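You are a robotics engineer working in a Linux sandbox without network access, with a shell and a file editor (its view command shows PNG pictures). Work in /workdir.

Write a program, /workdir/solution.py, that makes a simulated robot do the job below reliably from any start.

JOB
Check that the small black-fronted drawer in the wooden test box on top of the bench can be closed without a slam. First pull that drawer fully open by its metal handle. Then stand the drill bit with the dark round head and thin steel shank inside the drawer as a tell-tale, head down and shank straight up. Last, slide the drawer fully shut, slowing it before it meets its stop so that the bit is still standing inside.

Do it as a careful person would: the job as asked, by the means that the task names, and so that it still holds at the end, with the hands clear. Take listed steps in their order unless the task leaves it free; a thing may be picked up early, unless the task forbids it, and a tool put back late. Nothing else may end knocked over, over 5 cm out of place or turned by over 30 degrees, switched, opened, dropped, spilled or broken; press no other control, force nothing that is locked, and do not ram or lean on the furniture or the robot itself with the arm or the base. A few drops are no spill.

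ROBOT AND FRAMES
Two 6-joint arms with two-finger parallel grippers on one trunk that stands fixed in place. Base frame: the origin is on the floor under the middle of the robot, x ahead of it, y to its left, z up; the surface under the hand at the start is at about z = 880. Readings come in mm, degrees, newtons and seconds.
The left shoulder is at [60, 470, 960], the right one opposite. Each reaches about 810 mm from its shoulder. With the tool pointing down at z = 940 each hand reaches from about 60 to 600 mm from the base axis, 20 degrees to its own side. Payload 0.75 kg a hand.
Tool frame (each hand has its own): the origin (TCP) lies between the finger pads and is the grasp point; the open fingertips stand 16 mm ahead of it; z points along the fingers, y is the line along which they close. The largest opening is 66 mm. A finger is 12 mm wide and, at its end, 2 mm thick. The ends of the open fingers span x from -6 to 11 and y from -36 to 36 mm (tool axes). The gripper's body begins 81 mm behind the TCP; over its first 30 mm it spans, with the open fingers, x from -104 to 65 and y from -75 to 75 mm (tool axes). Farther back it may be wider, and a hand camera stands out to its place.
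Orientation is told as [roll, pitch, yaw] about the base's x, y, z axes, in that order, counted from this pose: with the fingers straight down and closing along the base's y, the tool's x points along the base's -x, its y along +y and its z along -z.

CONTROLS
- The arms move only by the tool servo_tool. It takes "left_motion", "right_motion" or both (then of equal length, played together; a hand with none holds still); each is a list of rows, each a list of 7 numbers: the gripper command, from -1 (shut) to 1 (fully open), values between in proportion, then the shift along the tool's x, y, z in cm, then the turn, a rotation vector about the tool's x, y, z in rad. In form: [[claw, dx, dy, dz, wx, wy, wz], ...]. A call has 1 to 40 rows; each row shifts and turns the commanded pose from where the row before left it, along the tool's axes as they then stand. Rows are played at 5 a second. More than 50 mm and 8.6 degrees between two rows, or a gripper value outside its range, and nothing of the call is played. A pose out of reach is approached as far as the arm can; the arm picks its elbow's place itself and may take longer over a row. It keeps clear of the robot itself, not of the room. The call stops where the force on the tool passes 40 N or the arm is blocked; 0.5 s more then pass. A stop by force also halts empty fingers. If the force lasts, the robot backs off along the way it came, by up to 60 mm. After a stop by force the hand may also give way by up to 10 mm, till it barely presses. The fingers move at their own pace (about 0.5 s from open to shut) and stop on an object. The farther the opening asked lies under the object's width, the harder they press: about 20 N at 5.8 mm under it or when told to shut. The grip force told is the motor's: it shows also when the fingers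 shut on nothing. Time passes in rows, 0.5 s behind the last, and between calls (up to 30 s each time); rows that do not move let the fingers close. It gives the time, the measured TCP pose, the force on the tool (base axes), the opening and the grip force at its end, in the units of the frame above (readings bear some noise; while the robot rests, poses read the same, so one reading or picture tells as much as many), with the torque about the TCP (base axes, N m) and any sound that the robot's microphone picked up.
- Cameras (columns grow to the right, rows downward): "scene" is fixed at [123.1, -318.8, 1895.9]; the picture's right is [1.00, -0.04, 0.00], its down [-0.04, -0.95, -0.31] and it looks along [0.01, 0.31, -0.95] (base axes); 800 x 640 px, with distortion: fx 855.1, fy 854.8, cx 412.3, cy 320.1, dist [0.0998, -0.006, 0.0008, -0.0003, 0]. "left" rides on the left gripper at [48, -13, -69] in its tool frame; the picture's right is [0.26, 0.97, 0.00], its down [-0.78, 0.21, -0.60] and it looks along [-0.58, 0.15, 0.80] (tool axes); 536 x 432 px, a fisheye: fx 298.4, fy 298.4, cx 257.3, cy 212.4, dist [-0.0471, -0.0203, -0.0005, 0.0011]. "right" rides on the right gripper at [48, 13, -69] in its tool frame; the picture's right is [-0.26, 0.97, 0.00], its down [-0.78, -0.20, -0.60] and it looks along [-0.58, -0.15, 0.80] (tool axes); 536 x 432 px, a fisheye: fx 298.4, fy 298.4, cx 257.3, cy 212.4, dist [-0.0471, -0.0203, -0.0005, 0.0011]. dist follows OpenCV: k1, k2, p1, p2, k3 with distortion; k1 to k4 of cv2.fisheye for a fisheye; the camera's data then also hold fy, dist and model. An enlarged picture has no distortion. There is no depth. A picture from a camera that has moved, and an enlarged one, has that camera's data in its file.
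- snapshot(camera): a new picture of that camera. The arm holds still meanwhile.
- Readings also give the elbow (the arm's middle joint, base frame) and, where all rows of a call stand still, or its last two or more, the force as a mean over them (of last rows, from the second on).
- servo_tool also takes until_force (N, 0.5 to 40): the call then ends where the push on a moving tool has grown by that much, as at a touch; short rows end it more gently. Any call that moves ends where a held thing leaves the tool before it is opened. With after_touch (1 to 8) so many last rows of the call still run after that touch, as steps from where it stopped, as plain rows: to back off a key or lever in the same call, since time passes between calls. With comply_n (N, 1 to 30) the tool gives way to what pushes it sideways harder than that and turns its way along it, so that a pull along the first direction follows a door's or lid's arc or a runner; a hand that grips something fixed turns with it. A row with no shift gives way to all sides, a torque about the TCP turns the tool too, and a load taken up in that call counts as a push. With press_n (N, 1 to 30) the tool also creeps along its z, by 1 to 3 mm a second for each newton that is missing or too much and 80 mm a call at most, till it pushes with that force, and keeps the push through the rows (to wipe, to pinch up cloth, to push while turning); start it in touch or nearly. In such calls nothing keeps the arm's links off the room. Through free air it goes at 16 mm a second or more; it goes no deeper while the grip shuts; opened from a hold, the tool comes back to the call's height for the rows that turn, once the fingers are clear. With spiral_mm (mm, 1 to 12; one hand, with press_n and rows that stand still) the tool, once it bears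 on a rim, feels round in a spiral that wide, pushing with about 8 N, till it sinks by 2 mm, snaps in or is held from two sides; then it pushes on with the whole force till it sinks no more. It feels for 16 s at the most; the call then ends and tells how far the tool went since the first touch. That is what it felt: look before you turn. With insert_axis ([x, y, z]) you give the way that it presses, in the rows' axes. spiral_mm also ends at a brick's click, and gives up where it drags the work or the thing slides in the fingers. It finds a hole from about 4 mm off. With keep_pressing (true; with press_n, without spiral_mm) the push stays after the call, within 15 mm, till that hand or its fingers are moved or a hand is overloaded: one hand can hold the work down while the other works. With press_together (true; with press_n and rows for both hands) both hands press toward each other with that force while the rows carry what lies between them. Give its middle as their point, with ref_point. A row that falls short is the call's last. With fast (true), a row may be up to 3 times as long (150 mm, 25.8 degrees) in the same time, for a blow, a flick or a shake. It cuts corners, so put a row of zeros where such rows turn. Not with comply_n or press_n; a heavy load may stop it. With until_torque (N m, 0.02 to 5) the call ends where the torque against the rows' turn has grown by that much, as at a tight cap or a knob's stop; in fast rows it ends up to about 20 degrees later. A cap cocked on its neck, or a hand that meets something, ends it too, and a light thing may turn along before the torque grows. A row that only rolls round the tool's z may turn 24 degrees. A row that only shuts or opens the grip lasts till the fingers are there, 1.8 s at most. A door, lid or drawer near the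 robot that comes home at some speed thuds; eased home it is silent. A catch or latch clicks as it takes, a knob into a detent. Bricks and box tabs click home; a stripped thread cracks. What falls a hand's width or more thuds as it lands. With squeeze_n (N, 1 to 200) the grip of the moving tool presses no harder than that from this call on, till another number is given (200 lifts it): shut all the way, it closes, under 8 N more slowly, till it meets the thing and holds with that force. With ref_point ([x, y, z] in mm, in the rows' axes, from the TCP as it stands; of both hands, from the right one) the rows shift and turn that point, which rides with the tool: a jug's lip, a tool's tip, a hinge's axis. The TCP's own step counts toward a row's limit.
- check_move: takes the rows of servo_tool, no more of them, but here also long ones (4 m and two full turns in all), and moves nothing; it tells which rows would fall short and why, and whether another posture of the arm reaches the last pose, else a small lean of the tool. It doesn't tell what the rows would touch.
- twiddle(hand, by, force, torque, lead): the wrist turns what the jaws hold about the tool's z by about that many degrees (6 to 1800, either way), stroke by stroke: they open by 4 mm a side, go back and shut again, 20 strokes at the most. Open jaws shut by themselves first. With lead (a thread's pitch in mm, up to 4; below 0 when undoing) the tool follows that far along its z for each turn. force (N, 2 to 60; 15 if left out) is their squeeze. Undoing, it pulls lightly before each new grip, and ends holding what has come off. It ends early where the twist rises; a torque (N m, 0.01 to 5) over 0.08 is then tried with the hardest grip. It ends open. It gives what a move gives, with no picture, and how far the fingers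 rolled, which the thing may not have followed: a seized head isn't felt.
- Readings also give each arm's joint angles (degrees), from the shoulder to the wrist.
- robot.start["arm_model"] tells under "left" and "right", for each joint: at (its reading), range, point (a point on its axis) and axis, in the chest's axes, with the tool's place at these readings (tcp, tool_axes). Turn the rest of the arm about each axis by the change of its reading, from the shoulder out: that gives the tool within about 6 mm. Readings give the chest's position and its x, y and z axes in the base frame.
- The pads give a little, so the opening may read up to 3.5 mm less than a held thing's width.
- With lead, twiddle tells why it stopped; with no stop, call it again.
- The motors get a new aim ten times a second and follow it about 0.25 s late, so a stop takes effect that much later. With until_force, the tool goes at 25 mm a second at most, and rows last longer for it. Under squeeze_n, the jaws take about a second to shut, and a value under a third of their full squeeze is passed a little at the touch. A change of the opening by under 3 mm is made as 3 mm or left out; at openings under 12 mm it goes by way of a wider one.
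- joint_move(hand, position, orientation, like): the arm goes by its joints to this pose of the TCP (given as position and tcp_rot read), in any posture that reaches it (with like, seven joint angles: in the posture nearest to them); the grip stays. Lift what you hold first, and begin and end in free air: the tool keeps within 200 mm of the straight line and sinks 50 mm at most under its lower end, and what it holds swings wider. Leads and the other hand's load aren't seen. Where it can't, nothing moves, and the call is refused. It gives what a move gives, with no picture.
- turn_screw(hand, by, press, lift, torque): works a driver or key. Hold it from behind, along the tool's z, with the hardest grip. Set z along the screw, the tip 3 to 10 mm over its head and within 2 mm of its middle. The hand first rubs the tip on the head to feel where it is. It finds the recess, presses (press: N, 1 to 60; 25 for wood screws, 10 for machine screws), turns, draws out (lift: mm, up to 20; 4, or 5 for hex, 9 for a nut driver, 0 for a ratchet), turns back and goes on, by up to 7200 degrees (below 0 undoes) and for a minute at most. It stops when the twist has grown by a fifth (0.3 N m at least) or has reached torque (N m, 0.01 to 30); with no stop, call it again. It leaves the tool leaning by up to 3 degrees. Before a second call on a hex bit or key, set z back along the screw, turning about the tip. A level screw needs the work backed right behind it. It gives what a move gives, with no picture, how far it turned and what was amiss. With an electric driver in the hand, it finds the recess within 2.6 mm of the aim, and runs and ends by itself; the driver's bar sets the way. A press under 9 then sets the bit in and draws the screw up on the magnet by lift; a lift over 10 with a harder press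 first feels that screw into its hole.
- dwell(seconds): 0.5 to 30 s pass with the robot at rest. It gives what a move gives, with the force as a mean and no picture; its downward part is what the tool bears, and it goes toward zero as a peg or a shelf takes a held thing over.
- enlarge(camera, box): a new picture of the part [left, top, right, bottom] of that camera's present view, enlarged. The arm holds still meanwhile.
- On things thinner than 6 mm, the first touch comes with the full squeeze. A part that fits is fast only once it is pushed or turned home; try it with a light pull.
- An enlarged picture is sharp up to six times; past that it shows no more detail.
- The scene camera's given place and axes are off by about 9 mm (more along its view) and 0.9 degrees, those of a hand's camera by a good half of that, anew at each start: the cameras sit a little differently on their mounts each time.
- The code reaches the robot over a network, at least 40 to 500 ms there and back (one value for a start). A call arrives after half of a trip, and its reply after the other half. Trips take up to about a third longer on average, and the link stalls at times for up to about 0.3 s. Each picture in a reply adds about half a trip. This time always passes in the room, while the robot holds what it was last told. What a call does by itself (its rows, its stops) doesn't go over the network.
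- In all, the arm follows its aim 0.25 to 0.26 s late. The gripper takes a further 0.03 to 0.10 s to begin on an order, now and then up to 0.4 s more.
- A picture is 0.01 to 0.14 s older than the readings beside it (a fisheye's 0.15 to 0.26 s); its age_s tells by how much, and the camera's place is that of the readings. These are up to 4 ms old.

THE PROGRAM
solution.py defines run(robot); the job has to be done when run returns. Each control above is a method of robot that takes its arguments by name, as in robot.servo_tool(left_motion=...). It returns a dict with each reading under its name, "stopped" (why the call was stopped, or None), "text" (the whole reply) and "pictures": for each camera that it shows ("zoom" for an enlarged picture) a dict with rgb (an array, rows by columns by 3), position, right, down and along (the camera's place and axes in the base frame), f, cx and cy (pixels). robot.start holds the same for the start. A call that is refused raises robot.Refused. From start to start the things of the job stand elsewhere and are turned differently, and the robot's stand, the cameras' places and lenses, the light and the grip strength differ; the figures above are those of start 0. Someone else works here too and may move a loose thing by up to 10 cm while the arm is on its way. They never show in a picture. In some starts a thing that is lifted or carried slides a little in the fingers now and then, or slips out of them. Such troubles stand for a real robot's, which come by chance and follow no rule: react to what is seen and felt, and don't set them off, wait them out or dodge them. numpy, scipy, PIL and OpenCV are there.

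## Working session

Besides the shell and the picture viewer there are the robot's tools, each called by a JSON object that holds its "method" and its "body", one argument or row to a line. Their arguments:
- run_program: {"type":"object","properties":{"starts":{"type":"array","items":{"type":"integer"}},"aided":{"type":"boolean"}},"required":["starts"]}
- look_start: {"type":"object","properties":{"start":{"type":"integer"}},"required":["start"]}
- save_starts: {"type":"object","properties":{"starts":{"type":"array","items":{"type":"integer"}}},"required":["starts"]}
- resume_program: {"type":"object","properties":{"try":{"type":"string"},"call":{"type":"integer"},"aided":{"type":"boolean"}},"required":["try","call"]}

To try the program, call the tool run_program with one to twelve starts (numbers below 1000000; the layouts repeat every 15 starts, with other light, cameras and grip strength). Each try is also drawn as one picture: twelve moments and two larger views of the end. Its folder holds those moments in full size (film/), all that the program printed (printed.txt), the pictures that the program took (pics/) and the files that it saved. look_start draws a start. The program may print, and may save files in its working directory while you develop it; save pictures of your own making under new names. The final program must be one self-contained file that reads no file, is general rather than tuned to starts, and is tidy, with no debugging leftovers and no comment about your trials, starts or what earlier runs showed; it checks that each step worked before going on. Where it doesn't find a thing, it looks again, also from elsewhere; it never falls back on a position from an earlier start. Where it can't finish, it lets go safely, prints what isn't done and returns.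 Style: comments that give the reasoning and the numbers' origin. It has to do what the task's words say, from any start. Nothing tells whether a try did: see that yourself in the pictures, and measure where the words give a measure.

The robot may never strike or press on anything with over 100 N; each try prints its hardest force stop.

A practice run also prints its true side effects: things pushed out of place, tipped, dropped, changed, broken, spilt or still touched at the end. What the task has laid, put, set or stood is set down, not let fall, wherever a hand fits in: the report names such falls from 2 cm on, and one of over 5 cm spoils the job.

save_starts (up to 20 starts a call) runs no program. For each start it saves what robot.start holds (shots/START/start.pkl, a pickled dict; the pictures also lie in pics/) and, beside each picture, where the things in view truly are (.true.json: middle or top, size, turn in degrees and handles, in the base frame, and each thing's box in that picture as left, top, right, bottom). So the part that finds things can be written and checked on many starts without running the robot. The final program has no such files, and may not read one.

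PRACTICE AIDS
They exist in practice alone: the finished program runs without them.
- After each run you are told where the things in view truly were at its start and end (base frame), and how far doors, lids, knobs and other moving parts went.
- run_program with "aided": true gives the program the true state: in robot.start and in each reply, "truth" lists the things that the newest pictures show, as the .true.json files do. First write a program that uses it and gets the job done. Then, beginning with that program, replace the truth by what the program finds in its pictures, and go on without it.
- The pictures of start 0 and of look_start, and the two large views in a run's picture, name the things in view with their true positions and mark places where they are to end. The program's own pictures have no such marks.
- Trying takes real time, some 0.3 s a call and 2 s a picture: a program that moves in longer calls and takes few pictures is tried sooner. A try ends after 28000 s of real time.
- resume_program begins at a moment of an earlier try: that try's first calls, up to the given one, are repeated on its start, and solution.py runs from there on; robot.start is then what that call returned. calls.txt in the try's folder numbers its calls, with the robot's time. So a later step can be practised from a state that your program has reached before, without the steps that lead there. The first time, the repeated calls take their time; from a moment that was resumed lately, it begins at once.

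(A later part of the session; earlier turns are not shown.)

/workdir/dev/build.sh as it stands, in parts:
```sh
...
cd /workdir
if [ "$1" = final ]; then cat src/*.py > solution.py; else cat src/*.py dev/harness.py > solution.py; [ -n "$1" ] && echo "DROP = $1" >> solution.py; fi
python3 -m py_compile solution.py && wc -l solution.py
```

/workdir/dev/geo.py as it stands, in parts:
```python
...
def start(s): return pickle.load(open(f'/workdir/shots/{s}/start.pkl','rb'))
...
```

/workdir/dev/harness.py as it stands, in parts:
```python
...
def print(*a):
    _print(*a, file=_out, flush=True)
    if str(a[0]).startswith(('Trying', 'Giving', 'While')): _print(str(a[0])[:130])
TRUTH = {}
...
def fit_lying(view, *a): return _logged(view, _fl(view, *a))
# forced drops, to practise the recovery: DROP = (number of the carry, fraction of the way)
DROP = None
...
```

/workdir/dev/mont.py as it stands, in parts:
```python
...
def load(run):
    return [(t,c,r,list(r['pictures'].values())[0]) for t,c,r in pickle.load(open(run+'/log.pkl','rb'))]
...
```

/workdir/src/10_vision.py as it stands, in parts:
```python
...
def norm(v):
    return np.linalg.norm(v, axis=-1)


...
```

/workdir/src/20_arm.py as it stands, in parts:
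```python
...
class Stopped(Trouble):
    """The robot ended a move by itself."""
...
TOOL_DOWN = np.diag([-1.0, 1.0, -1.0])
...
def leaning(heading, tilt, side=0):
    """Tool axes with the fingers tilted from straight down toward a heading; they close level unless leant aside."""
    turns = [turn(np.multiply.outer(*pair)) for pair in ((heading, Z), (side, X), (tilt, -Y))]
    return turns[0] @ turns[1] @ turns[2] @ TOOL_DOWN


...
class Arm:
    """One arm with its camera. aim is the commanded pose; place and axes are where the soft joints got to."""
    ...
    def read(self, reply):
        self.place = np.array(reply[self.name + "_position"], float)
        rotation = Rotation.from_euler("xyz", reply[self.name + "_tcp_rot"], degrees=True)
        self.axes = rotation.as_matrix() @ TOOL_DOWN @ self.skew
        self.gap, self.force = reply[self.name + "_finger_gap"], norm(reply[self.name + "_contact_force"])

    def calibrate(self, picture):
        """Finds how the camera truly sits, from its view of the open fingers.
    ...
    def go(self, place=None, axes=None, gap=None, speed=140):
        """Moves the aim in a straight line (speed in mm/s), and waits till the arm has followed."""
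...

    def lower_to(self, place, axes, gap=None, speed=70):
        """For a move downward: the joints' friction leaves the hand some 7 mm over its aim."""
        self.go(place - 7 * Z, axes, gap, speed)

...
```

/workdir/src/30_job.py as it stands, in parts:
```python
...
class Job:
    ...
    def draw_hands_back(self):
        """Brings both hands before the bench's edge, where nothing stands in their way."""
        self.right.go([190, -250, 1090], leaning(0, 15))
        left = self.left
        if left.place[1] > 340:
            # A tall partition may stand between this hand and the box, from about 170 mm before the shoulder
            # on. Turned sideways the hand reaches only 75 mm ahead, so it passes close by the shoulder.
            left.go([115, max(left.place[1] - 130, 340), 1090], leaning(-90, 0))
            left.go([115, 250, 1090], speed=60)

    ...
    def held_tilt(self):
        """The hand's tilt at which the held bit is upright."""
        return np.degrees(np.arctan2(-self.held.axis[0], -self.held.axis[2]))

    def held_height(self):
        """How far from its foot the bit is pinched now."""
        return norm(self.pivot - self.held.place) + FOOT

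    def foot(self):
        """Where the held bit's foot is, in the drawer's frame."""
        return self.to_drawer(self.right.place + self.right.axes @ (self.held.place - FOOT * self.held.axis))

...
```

```bash
cd /workdir && sed -n 280,545p src/30_job.py; cat dev/sum.py; ls runs | tail -20
```

```text
            return low + high / 2 - self.cost_of(pair[0].tilt - pair[1].tilt) - pair[0].height / 4

        pairs = []
        for height in PINCH_HEIGHTS:
            picks = self.upright_grips(foot[None], np.arange(-60, 91, 5.0), height, self.out)
            pairs += itertools.product(picks, self.places_in_tray(height))
        return max(pairs, key=rating)[0]

    def grip_for_lying(self, bit):
        """A grip across the shank; best one from over its tip, with the head on the camera's side."""
        head, axis = self.to_drawer(bit.place), bit.axis @ self.frame
        flip, tilt, side = grid([0, 180], np.arange(-30, 41, 5), np.arange(-20, 21, 10)).T
        roll = wrap(heading_of(axis) + flip - self.outward(head))
        heading = self.outward(head) + roll
        axes = leaning(heading, tilt, side)
        tcps = head + (LYING_HEIGHT - FOOT) * axis - axes @ BIT_PINCH
        rating, room = np.min([self.rate_poses(tcps - back * axes[..., 2], axes, self.out) for back in (0, 55, 110)], axis=0)
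        rating -= np.abs(side) / 5 + np.abs(tilt + 15) / 20 + 7 * ((flip > 0) | (tilt > 0))
        rating[(np.abs(roll) > MOST_ROLL) | ((flip > 0) & (tilt < 0))] = -np.inf
        i = np.argmax(rating)
        return Grip(rating[i], head - FOOT * axis, heading[i], tilt[i], LYING_HEIGHT, room[i], side[i])

    def choose_grip(self, bit, doubt):
        grip = self.grip_for_lying(bit) if lies(bit) else self.grip_for_standing(bit)
        print("plan r%.1f %s h%d t%d H%d room%.1f s%d" % grip)
        if grip.room < -doubt:
            self.letdowns.append(bit.place)
            raise Trouble("there is no room for the hand at the bit")
        return grip

    # ------------------------------------------------------------------------ picking the bit up
    def bit_pose(self, bit, grip, back):
        axes = self.frame @ leaning(grip.heading, grip.tilt, grip.side)
        # Coming in a little from below keeps the head well inside the picture.
        return bit.place + (grip.height - FOOT) * bit.axis - axes @ (BIT_PINCH + back * (Z - X / 8)), axes

    def pick_bit(self):
        right = self.right
        bit = self.find_bit()
        right.go(*self.bit_pose(bit, self.choose_grip(bit, 50), 110))
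        bit = self.see_bit(bit, 50)
        bit = bit if lies(bit) else bit._replace(axis=Z)
        grip = self.choose_grip(bit, 14)
        # If someone moves the bit meanwhile, the hand must not follow it sideways with the fingers beside it.
        for back, radius in ((55, 24), (22, 12)):
            right.lower_to(*self.bit_pose(bit, grip, back), gap=BIT_GAP, speed=25 + back)
            bit = self.see_bit(bit, radius)
        place, axes = self.bit_pose(bit, grip, 0)
        if lies(bit):       # the fingertips have to go right down to the ground
            right.bring(place + 10 * Z, axes, speed=30)
            right.feel(-Z, 25)
        else:
            right.bring(place, axes, speed=30)
            bit = self.see_bit(bit, 9)._replace(axis=bit.axis)
            if norm(self.bit_pose(bit, grip, 0)[0] - right.place) > 3.5:
                right.bring(*self.bit_pose(bit, grip, 0), speed=20)
        self.held = Bit((bit.place - right.place) @ right.axes, bit.axis @ right.axes)
        self.picked, self.pivot, self.was_lying = grip, None, lies(bit)
        right.go(gap=0)
        self.check_bit()
        if not lies(bit) and abs(grip.foot[1]) > FRONT_Y:
            self.origin = self.origin + (self.foot()[2] + HANDLE_Z) * Z     # the best measure of heights so far
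        right.go(right.aim + 40 * Z, speed=20)
        self.check_bit()

    def holds_bit(self):
        return self.right.asked_gap == 0 and 4 < self.right.gap < 13       # the 10 mm shank reads 6 to 9

    def check_bit(self):
        """Makes sure that the bit is in the fingers, and sees how it sits there now.

        The fingers hide much of the shank, but that runs from the head to where it is pinched.
        """
        right = self.right
        view = right.look()
        if not self.holds_bit():
            raise Trouble("the bit is not in the fingers")
        # It can only slide and turn in the plane between the pads.
        heads = self.held.place + grid(np.arange(-24, 33, 2), [0], np.arange(-24, 41, 2))
        spots = [right.place + right.axes @ self.held.place] + dark_spots(view, heads @ right.axes.T + right.place, 1)
        best = max((fit_head(view, spot, right.axes @ self.held.axis) for spot in spots), key=likeness)
        head = (best.place - right.place) @ right.axes
        if best.head < 0.75 or abs(head[1]) > 8:        # it is before something as dark, or behind the tray's wall
            head = self.held.place
        if self.pivot is None:
            self.pivot = head + (self.picked.height - FOOT) * self.held.axis
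        self.held = Bit(head, unit(self.pivot - head))
        print("held", self.held.place, "%.1f H%.0f" % (self.held_tilt(), self.held_height()), "foot", self.foot(), "share %.2f" % best.head, TRUTH and TRUTH['26 mm cup bit']['centre'], TRUTH and TRUTH['26 mm cup bit']['tilt'])

    def held_tilt(self):
        """The hand's tilt at which the held bit is upright."""
        return np.degrees(np.arctan2(-self.held.axis[0], -self.held.axis[2]))

    def held_height(self):
        """How far from its foot the bit is pinched now."""
        return norm(self.pivot - self.held.place) + FOOT

    def foot(self):
        """Where the held bit's foot is, in the drawer's frame."""
        return self.to_drawer(self.right.place + self.right.axes @ (self.held.place - FOOT * self.held.axis))

    # ------------------------------------------------------------------------ carrying it and setting it down
    def carry(self, foot, grip, speed):
        """Brings the held bit's foot to a point; the hand leans more where the arm would not reach."""
        for tilt in grip.tilt + np.arange(25):
            axes = self.frame @ leaning(grip.heading, tilt)
            place = self.to_base(foot) - axes @ (self.held.place - FOOT * self.held.axis)
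            if reach_left(place, axes, SHOULDERS["right"]) > -4:
                break
        self.right.go(place, axes, speed=speed)
        self.check_bit()

    def carry_beside(self, y, grip):
        """Carries the bit low over the free strip of the bench, to beside the drawer's way."""
        foot = self.foot()
        if foot[0] > -40:
            self.carry([-60, foot[1], LOW], self.picked, 80)
        self.carry([-70, y, LOW], grip, 80)

    def set_down(self, spot, grip):
        """Lowers the bit till it is felt to stand, and lets go."""
        right = self.right
        self.carry(spot + np.clip(self.foot()[2] - spot[2], 25, 40) * Z, grip, 40)
        self.carry(spot + 12 * Z, grip, 30)
        touched = right.feel(-Z, 42)
        self.check_bit()
        # The heights that the arm reads are good to about 5 mm. A touch higher up is the hand's, not the bit's.
        if not touched or self.foot()[2] - spot[2] > 10:
            self.failed_spots.append(spot)
            raise Trouble("the bit did not come to stand")
        right.go(gap=BIT_GAP)
        right.withdraw(45)

    def right_fallen_bit(self):
        """Stands the bit, which was picked up lying, on the bench; or first lays it where a better grip is to be had."""
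        right, grip = self.right, self.picked
        # At this height the hand's body passes over the machines, and out of the tray the bit clears its wall.
        height = HIGH + 15 if self.foot()[1] > -FRONT_Y else 30
        axes = self.frame @ leaning(grip.heading, max(grip.tilt, 0))
        right.go(self.to_base([*self.to_drawer(right.aim)[:2], height]), axes, speed=60)
        right.go(self.to_base([*FREE_SPOT[:2] - [0, 30], height]), speed=80)
        self.check_bit()
        if 0 < self.held_tilt() < 106:
            # The hand turns till it is about level; its camera then hangs before the bench's edge.
            right.go(axes=self.frame @ leaning(20, 20))
            self.set_down(FREE_SPOT, grip._replace(heading=20, tilt=self.held_tilt() - 6))
        else:
            pointing = wrap(heading_of(right.axes @ self.held.axis @ self.frame) - self.outward(FREE_SPOT))
            grip = grip._replace(heading=grip.heading + np.clip(pointing, -90, 90) - pointing)
            right.go(self.to_base([-70, -270, height]), self.frame @ leaning(grip.heading, grip.tilt))
            right.lower_to(self.to_base([-70, -270, 32 - HANDLE_Z]), right.aim_axes)
            right.feel(-Z, 35)
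            right.go(gap=BIT_GAP)
            right.withdraw(45)

    def has_slid(self):
        """Whether the bit had better be gripped anew before it is lifted high; but that is not done over and over."""
        return self.held_height() > max(self.picked.height + 8, 50) and self.foot()[1] < -WALL_Y and self.regrips < 3

    def take_bit(self):
        """Ends with the bit held upright and firmly."""
        self.right.go()
        if self.holds_bit():
            self.check_bit()
        for _ in range(6):
            if not self.holds_bit():
                self.pick_bit()
            if self.was_lying:
                self.right_fallen_bit()
            elif self.has_slid():
                self.regrips += 1
                still_there = norm(self.foot()[:2] - self.picked.foot[:2]) < 20
                grip = self.picked if still_there else self.picked._replace(foot=FREE_SPOT, heading=30)
                self.set_down(grip.foot, grip._replace(tilt=self.held_tilt()))
            else:
                return
            self.raise_right_hand()
        raise Trouble("no good grip of the bit was had")

    def put_bit_in(self):
        self.take_bit()
        grip = max(self.places_in_tray(self.held_height()),
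                   key=lambda grip: grip.rating - self.cost_of(grip.tilt - self.held_tilt()))
        print("place r%.1f %s h%d t%d H%d room%.1f s%d" % grip)
        if self.foot()[1] < -WALL_Y:
            self.carry_beside(-165, grip)
            if self.has_slid():
                raise Trouble("the bit slid in the fingers")
            self.carry([-80, -150, HIGH + 8], grip, 80)
        self.was_over_tray = True
        self.carry([grip.foot[0], min(grip.foot[1], -45), HIGH], grip, 60)
        self.set_down(grip.foot, grip)
        self.raise_right_hand()
        self.watch_bench()
        bit = max(self.look_into_tray(), key=self.credit, default=None)
        if not bit or lies(bit) or likeness(bit) < 0.95:
            raise Trouble("the bit is not seen standing in the drawer")

    def raise_right_hand(self):
        """Takes the right hand up from where it is, with the bit or without."""
        right = self.right
        if self.holds_bit():
            foot = self.foot()
            over_tray = foot[1] > -FRONT_Y and self.out > 50
            right.go(right.aim + max((HIGH if over_tray else LOW) + 10 - foot[2], 0) * Z, speed=50)
        elif self.to_drawer(right.place)[2] < 110:
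            right.withdraw(35)
            right.go(right.aim + max(115 - self.to_drawer(right.aim)[2], 0) * Z, speed=80)

    def after_trouble_with_bit(self):
        self.may_lie = True
        self.raise_right_hand()

    # ------------------------------------------------------------------------ the three steps
    def open_drawer(self):
        self.draw_hands_back()
        self.find_drawer()
        self.take_bearings()
        # A bit that could be moved into the drawer's way meanwhile is picked up first, and held aside.
        if self.to_drawer(self.find_bit().place)[1] > -(FRONT_Y + HEAD_RADIUS + 110):
            persist(self.hold_bit_aside, self.after_trouble_with_bit, 8)
        persist(lambda: self.move_drawer(TRAVEL), self.let_handle_go, 4)
        self.left.go(self.left.aim + 70 * Y)

    def hold_bit_aside(self):
        self.take_bit()
        self.carry_beside(-260, self.picked._replace(heading=35))

    def stand_bit(self):
        persist(self.put_bit_in, self.after_trouble_with_bit, 8)

    def shut_drawer(self):
        persist(lambda: self.move_drawer(0), self.let_handle_go, 4)

    def put_bit_back(self):
        if self.origin is None:
            return
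        self.raise_right_hand()
        if self.holds_bit():
            grip = self.picked._replace(heading=30, tilt=self.held_tilt())
            self.carry([*FREE_SPOT[:2], max(self.foot()[2], LOW)], grip, 60)
            self.set_down(FREE_SPOT, grip)


def run(robot):
    job = Job(robot)
    steps = {"the drawer is not fully open": job.open_drawer,
             "the bit does not stand in the drawer": job.stand_bit,
             "the drawer is not shut on the bit": job.shut_drawer}
    for number, step in enumerate(steps.values()):
        try:
            step()
        except (Trouble, robot.Refused) as trouble:
            print(f"Giving up: {trouble}. Not done: {'; '.join(list(steps)[number:])}.")
            for let_go in (job.let_handle_go, job.put_bit_back):
                try:
                    let_go()
                except (Trouble, robot.Refused) as further:
                    print(f"While letting go: {further}.")
            return
    print("The drawer was opened fully and eased shut again with the bit standing in it.")
import sys,re,glob
for d in sorted(sum((glob.glob('runs/%s*'%a) for a in sys.argv[1:]),[])):
    try: L=open(d+'/trace.txt').read().split('\n')
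    except: continue
    o=[];mf=0
    for l in L:
        if l.startswith('plan'): o.append('| '+' '.join(l.split('] ')[1].split()))
        elif l.startswith('held'):
            m=re.search(r'\] (\S+) H(\d+) foot \[\s*(\S+)\s+(\S+)\s+(\S+?)\s*\] share (\S+) (.*)',l)
            o.append('%s/%s/%d%s'%(m[2],m[7].split()[-1],float(m[5]),'?' if float(m[6])<.75 else ''))
        elif l.startswith(('Try','Giv','Whi','Trace')): o.append('<'+l[:70]+'>')
        elif '!!' in l: o.append('<'+l.strip()[:110]+'>')
        m=re.search(r'F\[\s*(\S+)\s+(\S+)\s+(\S+?)\s*\]',l)
        if m: mf=max(mf,sum(float(x)**2 for x in m.groups())**.5)
    print(d[5:],'maxF%.0f'%mf,' '.join(o))
013_start6
013_start8
014_start6
015_start6
016_start6
017_start6
018_start5
019_start1
019_start10
019_start11
019_start12
019_start13
019_start14
019_start6
019_start8
019_start9
020_start0
021_start15
021_start22
021_start26
```

```bash
cd /workdir && cat runs/021_start22/trace.txt | head; cat runs/021_start22/calls.txt | head; cat runs/021_start22/printed.txt | head -20; python3 - <<'E'
import pickle,numpy as np
np.set_printoptions(suppress=True,precision=1,linewidth=200)
s=pickle.load(open('shots/22/start.pkl','rb'))
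for h in ('left','right'):
    m=s['arm_model'][h]
    print(h,m.keys() if hasattr(m,'keys') else m)
    for k,v in m.items(): print(k,v)
for i in range(60):
    s=pickle.load(open('shots/%d/start.pkl'%i,'rb'))
    print(i,np.round(s['right_position']),np.round(s['right_tcp_rot']),np.round(s['right_joint angles']),'|',np.round(s['left_position']),np.round(s['left_tcp_rot']),np.round(s['left_joint angles']))
E
```

```text
   !! 1 stopped in row 11 (right hand): the arm was blocked; the commanded pose is now the measured one []
  1 R draw_hands_back<open_drawer t4 p[ 302.3  -34.3 1126. ] lag[0. 0. 0.] r0.0 F[3 5 4] g66.1 f0
Giving up: stopped in row 11 (right hand): the arm was blocked; the commanded pose is now the measured one. Not done: the drawer is not fully open; the bit does not stand in the drawer; the drawer is not shut on the bit.
1 3.7 s servo_tool
Giving up: stopped in row 11 (right hand): the arm was blocked; the commanded pose is now the measured one. Not done: the drawer i
left dict_keys(['at', 'range', 'point', 'axis', 'slides', 'tcp', 'tool_axes'])
at [37.57, -6.11, 0.01, 86.0, 0.15, 100.54, 37.2]
range [[-175.0, 175.0], [-104.0, 70.0], [0.0, 0.0], [2.0, 178.0], [-175.0, 175.0], [-105.0, 126.0], [-175.0, 175.0]]
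point [[60.0, 470.0, -48.1], [60.0, 470.0, 0.0], [60.0, 470.0, 0.0], [81.6, 453.4, 304.6], [237.7, 333.3, 339.7], [315.7, 273.3, 357.3], [315.0, 273.6, 252.5]]
axis [[0.0, 0.0, -1.0], [0.6097, 0.7927, 0.0], [0.0, 0.0, 0.0], [0.6097, 0.7927, 0.0], [-0.7804, 0.6002, -0.1755], [0.61, 0.7924, -0.0026], [0.0076, -0.0026, 1.0]]
slides [False, False, False, False, False, False, False]
tcp [314.3, 273.8, 157.5]
tool_axes [[-1.0, 0.0061, 0.0068], [0.0061, 1.0, 0.0025], [-0.0068, 0.0026, -1.0]]
right dict_keys(['at', 'range', 'point', 'axis', 'slides', 'tcp', 'tool_axes'])
at [63.8, 51.78, 0.0, 8.62, 0.15, 122.44, 63.71]
range [[-175.0, 175.0], [-104.0, 70.0], [0.0, 0.0], [2.0, 178.0], [-175.0, 175.0], [-105.0, 126.0], [-175.0, 175.0]]
point [[60.0, -470.0, -48.0], [60.0, -470.0, 0.0], [60.0, -470.0, 0.0], [180.3, -225.5, 138.8], [257.1, -69.5, 237.6], [295.5, 8.6, 287.0], [293.0, 4.0, 182.4]]
axis [[0.0, 0.0, 1.0], [-0.8972, 0.4415, 0.0], [0.0, 0.0, 0.0], [-0.8972, 0.4415, 0.0], [0.3839, 0.7801, 0.494], [-0.8978, 0.4404, 0.0023], [-0.0238, -0.0434, -0.9988]]
slides [False, False, False, False, False, False, False]
tcp [290.8, -0.1, 87.5]
tool_axes [[-0.9997, -0.0016, 0.0231], [-0.0026, 0.9991, -0.0433], [-0.023, -0.0434, -0.9988]]
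0 [ 264. -120. 1096.] [-0.  0.  0.] [ 60.  10.   0.  70.  -0. 100.  60.] | [ 268.  109. 1089.] [0. 0. 0.] [ 60.  12.   0.  68.   0. 100.  60.]
1 [ 278.  -83. 1068.] [-1.  0.  0.] [61. 18.  0. 64.  0. 98. 60.] | [ 289.  750. 1071.] [-0.  0. -0.] [-51.   1.   0.  87.   0.  92. -51.]
2 [ 290.  -12. 1066.] [-1.  0.  0.] [ 63.  40.   0.  27.   0. 113.  63.] | [ 298.  294. 1116.] [ 0.  0. -0.] [ 36. -11.   0.  91.   0. 100.  36.]
3 [ 286.  -49. 1067.] [-1.  0.  0.] [ 62.  27.   0.  51.   0. 103.  62.] | [ 291.  202. 1136.] [0. 0. 0.] [ 49.   1.   0.  74.   0. 106.  49.]
4 [ 273.  -99. 1068.] [-1.  0.  0.] [60. 14.  0. 70.  0. 97. 60.] | [ 318.  154. 1068.] [ 1.  1. -0.] [51. 10.  0. 75.  0. 96. 50.]
5 [ 283.  -66. 1089.] [-1.  0.  0.] [ 61.  24.   0.  52.   0. 106.  61.] | [ 290.  202. 1103.] [0. 0. 0.] [49. -0.  0. 82.  0. 99. 49.]
6 [ 289.  -26. 1066.] [-1.  0.  0.] [ 63.  34.   0.  38.   0. 108.  63.] | [ 347.  234. 1069.] [0. 0. 0.] [39.  3.  0. 85.  0. 93. 39.]
7 [ 290.   -9. 1067.] [-1.  0.  0.] [ 64.  41.   0.  25.   0. 114.  63.] | [ 292.  201. 1115.] [ 0.  0. -0.] [ 49.   1.   0.  79.   0. 101.  49.]
8 [ 285.  -56. 1067.] [-1.  0.  0.] [ 62.  25.   0.  54.   0. 102.  62.] | [ 333.  250. 1069.] [ 0.  0. -0.] [39. -1.  0. 90.  0. 92. 38.]
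9 [ 271. -104. 1102.] [-0.  0.  0.] [ 60.  14.   0.  63.   0. 103.  60.] | [ 289.  747. 1061.] [-1.  1.  0.] [-50.   1.   0.  89.  -0.  91. -50.]
10 [ 286.  -50. 1067.] [-1.  0.  0.] [ 62.  26.   0.  51.   0. 103.  62.] | [ 289.  202. 1101.] [1. 1. 0.] [50. -0.  0. 82.  0. 99. 49.]
11 [ 320. -153. 1069.] [-1.  0. -0.] [51. 11.  0. 74.  0. 96. 51.] | [ 269.  109. 1069.] [0. 0. 0.] [60. 12.  0. 73.  0. 96. 60.]
12 [ 283.  -64. 1068.] [-1.  0.  0.] [ 61.  22.   0.  57.   0. 101.  61.] | [ 289.  203. 1103.] [ 0.  0. -0.] [49. -0.  0. 82.  0. 99. 49.]
13 [ 322. -149. 1069.] [-0.  0.  0.] [51. 11.  0. 74.  0. 96. 51.] | [ 319.  151. 1068.] [1. 1. 0.] [51. 11.  0. 74.  0. 96. 51.]
14 [ 312. -168. 1069.] [-0.  0.  0.] [50.  7.  0. 80.  0. 94. 50.] | [ 343.  694. 1063.] [-0.  0.  0.] [-38.   1.   0.  89.   0.  91. -38.]
15 [ 279.  -80. 1068.] [-1.  0.  0.] [61. 19.  0. 63.  0. 99. 61.] | [ 269.  108. 1068.] [1. 0. 0.] [60. 12.  0. 73.  0. 96. 60.]
16 [ 283.  -60. 1067.] [-1.  0.  0.] [ 61.  24.   0.  56.   0. 102.  61.] | [ 227.  673. 1117.] [-1.  1. -0.] [-50. -17.   0.  97.  -0. 101. -51.]
17 [ 288.  -33. 1067.] [-1.  0.  0.] [ 62.  31.   0.  43.   0. 106.  62.] | [ 342.  240. 1068.] [ 0.  1. -0.] [39.  2.  0. 87.  0. 93. 39.]
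18 [ 288.  -39. 1067.] [-1.  0.  0.] [ 62.  30.   0.  46.   0. 105.  62.] | [ 302.  289. 1122.] [ 0.  0. -0.] [ 37. -10.   0.  89.   0. 101.  37.]
19 [ 318. -155. 1068.] [-1.  0.  0.] [51. 10.  0. 76.  0. 95. 50.] | [ 270.  105. 1068.] [ 1.  0. -0.] [60. 13.  0. 72.  0. 96. 60.]
20 [ 286.  -46. 1067.] [-1.  0.  0.] [ 62.  27.   0.  50.   0. 104.  62.] | [ 339.  244. 1072.] [ 0. -0. -0.] [39.  0.  0. 88.  0. 92. 39.]
21 [ 288.  -30. 1067.] [-1.  0.  0.] [ 62.  32.   0.  41.   0. 107.  62.] | [ 316.  271. 1070.] [0. 0. 0.] [38. -6.  0. 96.  0. 91. 38.]
22 [ 291.   -0. 1047.] [-2.  1.  0.] [ 64.  52.   0.   9.   0. 122.  64.] | [ 314.  274. 1118.] [ 0.  0. -0.] [ 38.  -6.   0.  86.   0. 100.  37.]
23 [ 288.  -36. 1067.] [-1.  0.  0.] [ 62.  31.   0.  44.   0. 106.  62.] | [ 320.  269. 1137.] [ 0.  0. -0.] [ 38.  -4.   0.  80.   0. 105.  38.]
24 [ 273.  -99. 1068.] [-0.  0.  0.] [60. 14.  0. 70.  0. 97. 60.] | [ 287.  208. 1123.] [0. 1. 0.] [ 49.  -1.   0.  79.   0. 103.  49.]
25 [ 286.  -53. 1068.] [-1.  0.  0.] [ 62.  25.   0.  53.   0. 103.  62.] | [ 313.  166. 1117.] [0. 0. 0.] [ 50.   9.   0.  68.   0. 104.  50.]
26 [ 277.  -86. 1101.] [-1.  0.  0.] [ 60.  19.   0.  57.   0. 105.  60.] | [ 309.  171. 1090.] [ 0.  0. -0.] [50.  6.  0. 76.  0. 98. 50.]
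27 [ 288.  -34. 1067.] [-1.  0.  0.] [ 62.  31.   0.  44.  -0. 106.  62.] | [ 354.  223. 1072.] [-0.  0. -0.] [40.  5.  0. 82.  0. 93. 40.]
28 [ 278.  -83. 1068.] [-1.  0.  0.] [61. 18.  0. 64. -0. 98. 61.] | [ 311.  732. 1109.] [0. 0. 0.] [-46.   1.   0.  79.  -0. 100. -46.]
29 [ 314. -163. 1100.] [-0.  0.  0.] [ 50.   9.   0.  71.   0. 101.  50.] | [ 270.  106. 1095.] [1. 0. 0.] [ 60.  14.   0.  65.   0. 102.  60.]
30 [ 273.  -98. 1068.] [-0.  0.  0.] [60. 14.  0. 70.  0. 97. 60.] | [ 309.  730. 1063.] [-0.  1.  0.] [-46.   1.   0.  89.  -0.  91. -46.]
31 [ 278.  -83. 1068.] [-1.  0.  0.] [61. 18.  0. 64.  0. 98. 60.] | [ 288.  749. 1063.] [-0.  0.  0.] [-51.   1.   0.  89.   0.  91. -50.]
32 [ 289.  -30. 1067.] [-1.  0.  0.] [ 62.  32.   0.  41.   0. 107.  62.] | [ 365.  302. 1069.] [0. 1. 0.] [29. -2.  0. 90.  0. 92. 29.]
33 [ 288.  -32. 1067.] [-1.  0.  0.] [ 62.  32.   0.  42.   0. 107.  62.] | [ 311.  279. 1160.] [ 0.  0. -0.] [ 37.  -5.   0.  76.  -0. 109.  37.]
34 [ 266. -116. 1068.] [-0.  0.  0.] [60. 10.  0. 75.  0. 95. 60.] | [ 305.  179. 1068.] [ 0.  1. -0.] [50.  5.  0. 83.  0. 93. 50.]
35 [ 280.  -76. 1097.] [-0.  0.  0.] [ 61.  21.   0.  54.   0. 106.  61.] | [ 299.  190. 1096.] [0. 0. 0.] [50.  2.  0. 80.  0. 98. 50.]
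36 [ 288.  -32. 1067.] [-1.  0.  0.] [ 62.  32.   0.  42.   0. 107.  62.] | [ 358.  216. 1069.] [1. 1. 0.] [40.  7.  0. 80.  0. 94. 40.]
37 [ 290.  -10. 1067.] [-1.  0.  0.] [ 63.  41.   0.  26.   0. 114.  63.] | [ 304.  286. 1114.] [0. 0. 0.] [ 37.  -9.   0.  90.  -0. 100.  37.]
38 [ 283.  -64. 1067.] [-1.  0. -0.] [ 61.  22.   0.  58.   0. 101.  61.] | [ 303.  183. 1106.] [1. 1. 0.] [ 50.   5.   0.  75.   0. 101.  50.]
39 [ 284.  -62. 1096.] [-1.  0.  0.] [ 61.  25.   0.  47.   0. 108.  61.] | [ 341.  239. 1069.] [0. 1. 0.] [39.  1.  0. 87.  0. 93. 39.]
40 [ 276.  -91. 1110.] [-0.  0.  0.] [ 60.  18.   0.  56.   0. 106.  60.] | [ 294.  197. 1099.] [0. 0. 0.] [50.  1.  0. 82. -0. 98. 50.]
41 [ 280.  -76. 1068.] [-0.  0.  0.] [61. 20.  0. 62.  0. 99. 61.] | [ 317.  157. 1069.] [1. 1. 0.] [51. 10.  0. 76.  0. 95. 50.]
42 [ 279.  -80. 1068.] [-1.  0.  0.] [61. 19.  0. 63.  0. 99. 61.] | [ 273.  761. 1063.] [-0.  0.  0.] [-54.   1.   0.  89.  -0.  91. -54.]
43 [ 281.  -71. 1068.] [-0.  0.  0.] [ 61.  21.   0.  60.   0. 100.  61.] | [ 304.  181. 1068.] [ 1.  1. -0.] [50.  4.  0. 83.  0. 94. 50.]
44 [ 322. -147. 1068.] [-0.  0.  0.] [51. 12.  0. 73.  0. 96. 51.] | [ 342.  694. 1068.] [-0.  1. -0.] [-38.   1.   0.  88.  -0.  92. -39.]
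45 [ 275.  -92. 1115.] [-0.  0.  0.] [ 60.  18.   0.  55.   0. 108.  60.] | [ 310.  732. 1111.] [0. 0. 0.] [-46.   2.   0.  78.  -0. 100. -46.]
46 [ 283.  -63. 1067.] [-1.  0.  0.] [ 61.  23.   0.  57.   0. 101.  61.] | [ 342.  240. 1068.] [ 1.  1. -0.] [39.  2.  0. 86.  0. 93. 39.]
47 [ 289.  -26. 1067.] [-1.  0.  0.] [ 63.  34.   0.  39.   0. 108.  63.] | [ 329.  310. 1069.] [0. 1. 0.] [31. -8.  0. 98.  0. 91. 31.]
48 [ 290.   -6. 1066.] [-1.  0.  0.] [ 64.  44.   0.  20.   0. 117.  64.] | [ 303.  288. 1162.] [ 0.  0. -0.] [ 37.  -7.   0.  78.   0. 110.  37.]
49 [ 273.  -98. 1067.] [-1.  0.  0.] [60. 15.  0. 69.  0. 97. 60.] | [ 314.  158. 1094.] [1. 1. 0.] [ 51.  10.   0.  71.   0. 100.  51.]
50 [ 276.  -88. 1068.] [-1.  0.  0.] [60. 17.  0. 66.  0. 98. 60.] | [ 292.  199. 1133.] [0. 0. 0.] [ 49.   2.   0.  74.   0. 105.  50.]
51 [ 282.  -66. 1091.] [-1.  0.  0.] [ 61.  24.   0.  51.   0. 106.  61.] | [ 294.  194. 1100.] [0. 0. 0.] [50.  1.  0. 81.  0. 98. 50.]
52 [ 287.  -42. 1067.] [-1.  0.  0.] [ 62.  29.   0.  48.  -0. 105.  62.] | [ 310.  279. 1158.] [0. 0. 0.] [ 37.  -5.   0.  77.   0. 109.  37.]
53 [ 287.  -46. 1092.] [-1.  0.  0.] [ 62.  30.   0.  40.   0. 111.  62.] | [ 328.  257. 1069.] [0. 0. 0.] [38. -3.  0. 92.  0. 92. 38.]
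54 [ 280.  -76. 1099.] [-0.  0.  0.] [ 61.  21.   0.  53.   0. 106.  61.] | [ 357.  216. 1068.] [0. 0. 0.] [41.  7.  0. 80.  0. 94. 41.]
55 [ 274.  -98. 1068.] [-0.  0.  0.] [60. 14.  0. 69.  0. 97. 60.] | [ 290.  200. 1069.] [0. 0. 0.] [50. -1.  0. 89.  0. 92. 49.]
56 [ 280.  -77. 1098.] [-0.  0.  0.] [ 61.  21.   0.  54.   0. 106.  61.] | [ 315.  728. 1111.] [0. 0. 0.] [-45.   2.   0.  78.  -0. 100. -45.]
57 [ 288.  -38. 1067.] [-1.  0.  0.] [ 62.  30.   0.  45.   0. 106.  62.] | [ 274.  763. 1067.] [0. 0. 0.] [-54.   1.   0.  88.  -0.  91. -54.]
58 [ 271. -103. 1069.] [-1.  0.  0.] [60. 13.  0. 71. -0. 96. 60.] | [ 359.  216. 1061.] [1. 1. 0.] [40.  8.  0. 80.  0. 94. 40.]
59 [ 258. -130. 1106.] [-0.  0.  0.] [ 60.   8.   0.  71.   0. 102.  60.] | [ 342.  694. 1068.] [-0.  1. -0.] [-38.   1.   0.  88.  -0.  92. -39.]
```

```bash
cd /workdir && cp -r src src_bak1 && python3 - <<'E'
import re
p='src/20_arm.py'; s=open(p).read()
s=s.replace('''        self.gap, self.force = reply[self.name + "_finger_gap"], norm(reply[self.name + "_contact_force"])
''','''        self.gap, self.force = reply[self.name + "_finger_gap"], norm(reply[self.name + "_contact_force"])
        self.joints = list(reply[self.name + "_joint angles"])
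''')
s=s.replace('''    def lower_to(self''','''    def fold_to(self, place, axes):
        """Goes by the joints, which also works from a straight elbow."""
        rotation = Rotation.from_matrix(axes @ self.skew.T @ TOOL_DOWN).as_euler("xyz", degrees=True)
        reply = self.robot.joint_move(hand=self.name, position=place, orientation=rotation.tolist(), like=self.joints)
        self.read(reply)
        self.aim, self.aim_axes = self.place, self.axes
        if reply["stopped"]:
            raise Stopped(reply["stopped"])

    def lower_to(self''')
open(p,'w').write(s)

p='src/30_job.py'; s=open(p).read()
s=s.replace('''        self.right.go([190, -250, 1090], leaning(0, 15))
''','''        self.right.fold_to([190, -250, 1090], leaning(0, 15))
''')
# debug prints go to the harness
s=s.replace('''        print("plan r%.1f %s h%d t%d H%d room%.1f s%d" % grip)
''','')
s=s.replace('''        print("place r%.1f %s h%d t%d H%d room%.1f s%d" % grip)
''','')
s=re.sub(r'        print\("held".*\n','',s)
open(p,'w').write(s)

p='dev/harness.py'; s=open(p).read()
s=s.replace('''# forced drops''','''_cg, _cb, _sd, _fh = Job.choose_grip, Job.check_bit, Job.set_down, fit_head
def _cg2(self, *a):
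    grip = _cg(self, *a); print("plan r%.1f %s h%d t%d H%d room%.1f s%d" % grip); return grip
Job.choose_grip = _cg2
SHARES = []
def fit_head(*a):
    b = _fh(*a); SHARES.append(b.head); return b
def _cb2(self):
    SHARES.clear(); _cb(self); t = TRUTH.get('26 mm cup bit') or dict(centre=0, tilt=-1)
    print("held", self.held.place, "%.1f H%.0f" % (self.held_tilt(), self.held_height()), "foot", self.foot(), "share %.2f" % max(SHARES), t['centre'], t['tilt'])
Job.check_bit = _cb2
def _sd2(self, spot, grip):
    print("place r%.1f %s h%d t%d H%d room%.1f s%d" % grip, spot); _sd(self, spot, grip)
Job.set_down = _sd2
_ft = Arm.fold_to
def _ft2(self, *a):
    _ft(self, *a); print('fold', self.place, self.joints, self.robot.last['time_s'], self.robot.last['text'][:200].replace(chr(10), '|'))
Arm.fold_to = _ft2
# forced drops''')
open(p,'w').write(s)
E
python3 dev/sum.py 021; grep -n "Trying\|plan\|bit err" runs/021_start15/trace.txt | cut -c1-170 | head -70
```

```text
021_start15 maxF18 | h35 t28 H36 room28.7 s0 | h40 t28 H36 room42.6 s0 36/0/-72 36/1/-41 <Trying again: forced drop.> | h61 t35 H46 room32.1 s0 | h61 t40 H46 room39.0 s0 46/98/-53 47/100/-27 46/99/19 | h50 t28 H36 room71.9 s0 | h50 t28 H36 room68.1 s0 <Trying again: the bit is not where it was seen.> | h50 t28 H36 room71.9 s0 | h50 t28 H36 room67.7 s0 <Trying again: the bit is not where it was seen.> | h90 t32 H52 room-42.2 s0 <!! 140 stopped in row 15 (right hand): the force on the tool passed its limit at 44 N (the readings are from a> <Trying again: stopped in row 15 (right hand): the force on the tool pa> | h90 t28 H44 room-45.3 s0 <!! 153 stopped in row 15 (right hand): the force on the tool passed its limit at 52 N (the readings are from a> <Trying again: stopped in row 15 (right hand): the force on the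 tool pa> <Trying again: the bit was not found.> <Trying again: the bit was not found.> <Giving up: the bit was not found. Not done: the bit does not stand in >
021_start22 maxF7 <!! 1 stopped in row 11 (right hand): the arm was blocked; the commanded pose is now the measured one []> <Giving up: stopped in row 11 (right hand): the arm was blocked; the co>
021_start26 maxF37 | h35 t26 H36 room33.3 s0 | h0 t26 H36 room59.2 s0 36/0/-72 36/2/-37 <Trying again: forced drop.> | h61 t40 H46 room13.9 s0 | h65 t40 H46 room30.1 s0 46/98/-56 46/100/-32 46/100/21 | h58 t30 H46 room28.5 s0 | h62 t0 H46 room18.7 s-10 46/98/-54 46/100/-30 46/98/28 46/9/-21? 43/9/-47 47/7/-58 | h40 t28 H36 room37.2 s0 | h55 t26 H36 room40.7 s0 36/1/-72 36/2/-44 36/6/-36 36/4/49 36/6/60 36/6/14 36/6/-16 36/0/-28
12:  8   bit err[ 21.3 -20.6 -11.8] ax[ 2.  -0.8 57.3] head 1.00 shank 0.86 ([291.0, -266.0, 914.0], 0)
44: 36   bit err[ 20.8 -20.  -11.9] ax[ 0.8  0.1 57.3] head 1.00 shank 0.90 ([291.0, -266.0, 914.0], 0)
45:plan r13.1 [ -63.5 -389.7  -68. ] h35 t28 H36 room28.7 s0
47: 38   bit err[ 1.6 -1.5 -8.9] ax[-5.7 -5.6 56.7] head 1.00 shank 0.86 ([291.0, -266.0, 914.0], 0)
48:plan r14.3 [ -79.7 -368.4  -68. ] h40 t28 H36 room42.6 s0
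50: 40   bit err[ 5.5 -3.4 -6.3] ax[ 1.8  0.2 57.3] head 1.00 shank 0.97 ([291.0, -266.0, 914.0], 0)
51: 40   bit err[ 5.5 -3.4 -6.3] ax[ 1.8  0.2 57.3] head 1.00 shank 0.97 ([291.0, -266.0, 914.0], 0)
53: 42   bit err[ 6.6 -4.  -6.6] ax[ 3.5  1.6 57.2] head 0.99 shank 0.85 ([291.0, -266.0, 914.0], 0)
54: 42   bit err[ 4.3 -5.5 -7.5] ax[-2.6 -2.4 57.2] head 0.99 shank 0.79 ([291.0, -266.0, 914.0], 0)
56: 44   bit err[ 5.5 -5.4 -5. ] ax[ 3.3  1.2 57.2] head 0.99 shank 0.82 ([291.0, -266.0, 914.0], 0)
57: 44   bit err[ 5.2 -5.7 -5.2] ax[ 2.3  0.4 57.3] head 0.99 shank 0.80 ([291.0, -266.0, 914.0], 0)
66:Trying again: forced drop.
72: 57   bit err[ 17.4 -37.8  -3.1] ax[ 0.   0.  57.3] head 0.97 shank 0.12 ([314.0, -134.0, 890.0], 98)
73: 57   bit err[ 14.4 -12.9 -10. ] ax[27.2 49.8 -8.1] head 1.00 shank 0.81 ([314.0, -134.0, 890.0], 98)
74: 57   bit err[  58.2 -167.4   15.1] ax[ 13.5 -54.2 -12.6] head 0.59 shank 0.76 ([314.0, -134.0, 890.0], 98)
75:plan r4.2 [ -62.9 -280.6  -57. ] h61 t35 H46 room32.1 s0
77: 59   bit err[ 3.   0.3 -6.2] ax[27.2 49.8 -7.8] head 1.00 shank 0.77 ([314.0, -134.0, 890.0], 98)
78: 59   bit err[ 2.9  0.1 -6. ] ax[27.2 49.8 -7.8] head 1.00 shank 0.79 ([314.0, -134.0, 890.0], 98)
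79:plan r4.5 [ -74.4 -267.6  -53.1] h61 t40 H46 room39.0 s0
81: 61   bit err[ 5.  -4.  -5.9] ax[27.9 49.4 -7.7] head 0.79 shank 0.57 ([314.0, -134.0, 890.0], 98)
82: 61   bit err[ 5.  -4.1 -5.9] ax[27.9 49.4 -7.7] head 0.79 shank 0.57 ([314.0, -134.0, 890.0], 98)
84: 63   bit err[ 6.5 -7.  -3.9] ax[32.1 46.8 -7.8] head 0.73 shank 0.47 ([314.0, -134.0, 890.0], 98)
85: 63   bit err[ 3.  -3.3 -7.2] ax[ 22.6  51.7 -10. ] head 0.63 shank 0.61 ([314.0, -134.0, 890.0], 98)
86: 63   bit err[ 4.9 -5.  -4.6] ax[27.7 49.6 -7.5] head 0.81 shank 0.37 ([314.0, -134.0, 890.0], 98)
120: 97   bit err[ 19.9 -43.5 -12.2] ax[ 0.   0.  57.3] head 0.75 shank 0.42 ([295.0, -169.0, 890.0], 98)
121: 97   bit err[ 17.2 -15.6 -14.9] ax[27.7 49.6 -7.6] head 0.74 shank 0.74 ([295.0, -169.0, 890.0], 98)
122: 97   bit err[ 113.9 -109.4    0.8] ax[56.4  6.1 -8.3] head 0.61 shank 0.66 ([295.0, -169.0, 890.0], 98)
124: 99   bit err[ -8.7 -18.7  11.9] ax[ 0.   0.  57.3] head 1.00 shank 0.60 ([295.0, -169.0, 890.0], 98)
125: 99   bit err[  4.9   4.7 -19.5] ax[28.4 49.1 -8. ] head 1.00 shank 0.66 ([295.0, -169.0, 890.0], 98)
127:101   bit err[223.8 100.5  19.4] ax[ 0.   0.  57.3] head 0.71 shank 0.65 ([295.0, -169.0, 890.0], 98)
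128:101   bit err[ 18.6 -10.3 -24.3] ax[29.1 48.6 -8.5] head 1.00 shank 0.53 ([295.0, -169.0, 890.0], 98)
129:101   bit err[246.8 119.4 -13.9] ax[42.5 37.5 -8.4] head 0.74 shank 0.92 ([295.0, -169.0, 890.0], 98)
130:101   bit err[ 115.1 -103.5   -8.6] ax[56.3  6.1 -8.8] head 0.61 shank 0.62 ([295.0, -169.0, 890.0], 98)
132:103   bit err[180.7 137.7  19.6] ax[-10.5   5.1  56.1] head 0.62 shank 0.74 ([295.0, -169.0, 890.0], 98)
133:103   bit err[195.6 156.9  -8.5] ax[28.2 49.1 -8.8] head 0.62 shank 0.88 ([295.0, -169.0, 890.0], 98)
134:103   bit err[  85.9 -143.   -18. ] ax[ -2.4 -56.6  -8.5] head 0.68 shank 0.44 ([295.0, -169.0, 890.0], 98)
135:103   bit err[231.5 147.6  -8.9] ax[50.3 26.7 -6.4] head 0.56 shank 0.74 ([295.0, -169.0, 890.0], 98)
136:plan r16.7 [ -88.7 -291.4  -68. ] h50 t28 H36 room71.9 s0
138:105   bit err[ -5.2 -21.9  18.2] ax[ 0.   0.  57.3] head 0.87 shank 0.25 ([295.0, -169.0, 890.0], 98)
139:105   bit err[ -5.3 -21.9  18.3] ax[ 0.   0.  57.3] head 0.87 shank 0.28 ([295.0, -169.0, 890.0], 98)
140:plan r16.4 [ -85.2 -294.6  -68. ] h50 t28 H36 room68.1 s0
142:107   bit err[ -6.1 -25.6  20.8] ax[ 0.   0.  57.3] head 0.79 shank 0.29 ([295.0, -169.0, 890.0], 98)
144:Trying again: the bit is not where it was seen.
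150:115   bit err[ 19.4 -43.7 -12.1] ax[ 0.   0.  57.3] head 0.75 shank 0.38 ([295.0, -169.0, 890.0], 98)
151:115   bit err[ 17.7 -15.5 -16.1] ax[27.5 49.7 -7.5] head 0.84 shank 0.78 ([295.0, -169.0, 890.0], 98)
153:117   bit err[ -8.7 -18.1  11.9] ax[ 0.   0.  57.3] head 1.00 shank 0.61 ([295.0, -169.0, 890.0], 98)
154:117   bit err[  5.2   5.7 -20.1] ax[28.4 49.1 -8. ] head 1.00 shank 0.70 ([295.0, -169.0, 890.0], 98)
156:119   bit err[225.6 101.   18.8] ax[ 0.   0.  57.3] head 0.77 shank 0.62 ([295.0, -169.0, 890.0], 98)
157:119   bit err[249.6 120.  -15.2] ax[42.8 37.2 -8.3] head 0.75 shank 0.82 ([295.0, -169.0, 890.0], 98)
158:119   bit err[ 18.8 -10.3 -24.1] ax[29.2 48.6 -8.5] head 0.99 shank 0.48 ([295.0, -169.0, 890.0], 98)
160:121   bit err[  91.5 -143.1  -20.7] ax[  6.2 -56.3  -8.6] head 0.62 shank 0.67 ([295.0, -169.0, 890.0], 98)
161:121   bit err[193.9 155.9  -6.2] ax[28.5 49.  -8.4] head 0.62 shank 0.86 ([295.0, -169.0, 890.0], 98)
162:121   bit err[219.8 140.4   0.8] ax[50.5 26.3 -6.5] head 0.59 shank 0.76 ([295.0, -169.0, 890.0], 98)
163:plan r16.7 [ -88.6 -290.7  -68. ] h50 t28 H36 room71.9 s0
165:123   bit err[ -5.  -21.9  18. ] ax[ 0.   0.  57.3] head 0.87 shank 0.29 ([295.0, -169.0, 890.0], 98)
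166:123   bit err[ -4.7 -21.6  17.4] ax[ 0.   0.  57.3] head 0.87 shank 0.29 ([295.0, -169.0, 890.0], 98)
167:plan r16.4 [ -84.6 -294.2  -68. ] h50 t28 H36 room67.7 s0
169:125   bit err[ -6.1 -25.5  20.8] ax[ 0.   0.  57.3] head 0.78 shank 0.25 ([295.0, -169.0, 890.0], 98)
170:125   bit err[ -6.1 -25.5  20.8] ax[ 0.   0.  57.3] head 0.78 shank 0.28 ([295.0, -169.0, 890.0], 98)
172:Trying again: the bit is not where it was seen.
178:133   bit err[ 20.4 -43.6 -12.9] ax[ 0.   0.  57.3] head 0.81 shank 0.34 ([295.0, -169.0, 890.0], 98)
179:133   bit err[ 28.2 -19.3 -25. ] ax[38.3 41.7 -8.9] head 0.81 shank 0.29 ([295.0, -169.0, 890.0], 98)
181:135   bit err[ -8.8 -18.2  12.6] ax[ 0.   0.  57.3] head 1.00 shank 0.61 ([295.0, -169.0, 890.0], 98)
182:135   bit err[  4.9   5.3 -19. ] ax[28.4 49.1 -8. ] head 1.00 shank 0.68 ([295.0, -169.0, 890.0], 98)
184:137   bit err[222.9 109.2  16.6] ax[-8.  14.6 54.8] head 0.72 shank 0.75 ([295.0, -169.0, 890.0], 98)
185:137   bit err[250.6 121.3 -15.4] ax[42.7 37.3 -8. ] head 0.70 shank 0.89 ([295.0, -169.0, 890.0], 98)
186:137   bit err[ 16.4  -8.9 -19.7] ax[28.  49.4 -7.6] head 1.00 shank 0.77 ([295.0, -169.0, 890.0], 98)
187:137   bit err[ 113.8 -102.3   -6.9] ax[55.8  8.7 -9.5] head 0.63 shank 0.62 ([295.0, -169.0, 890.0], 98)
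189:139   bit err[198.7 160.  -12.3] ax[28.4 48.9 -9.2] head 0.62 shank 0.94 ([295.0, -169.0, 890.0], 98)
190:139   bit err[  95.1 -143.5  -26.5] ax[  6.4 -56.4  -8.2] head 0.63 shank 0.56 ([295.0, -169.0, 890.0], 98)
```

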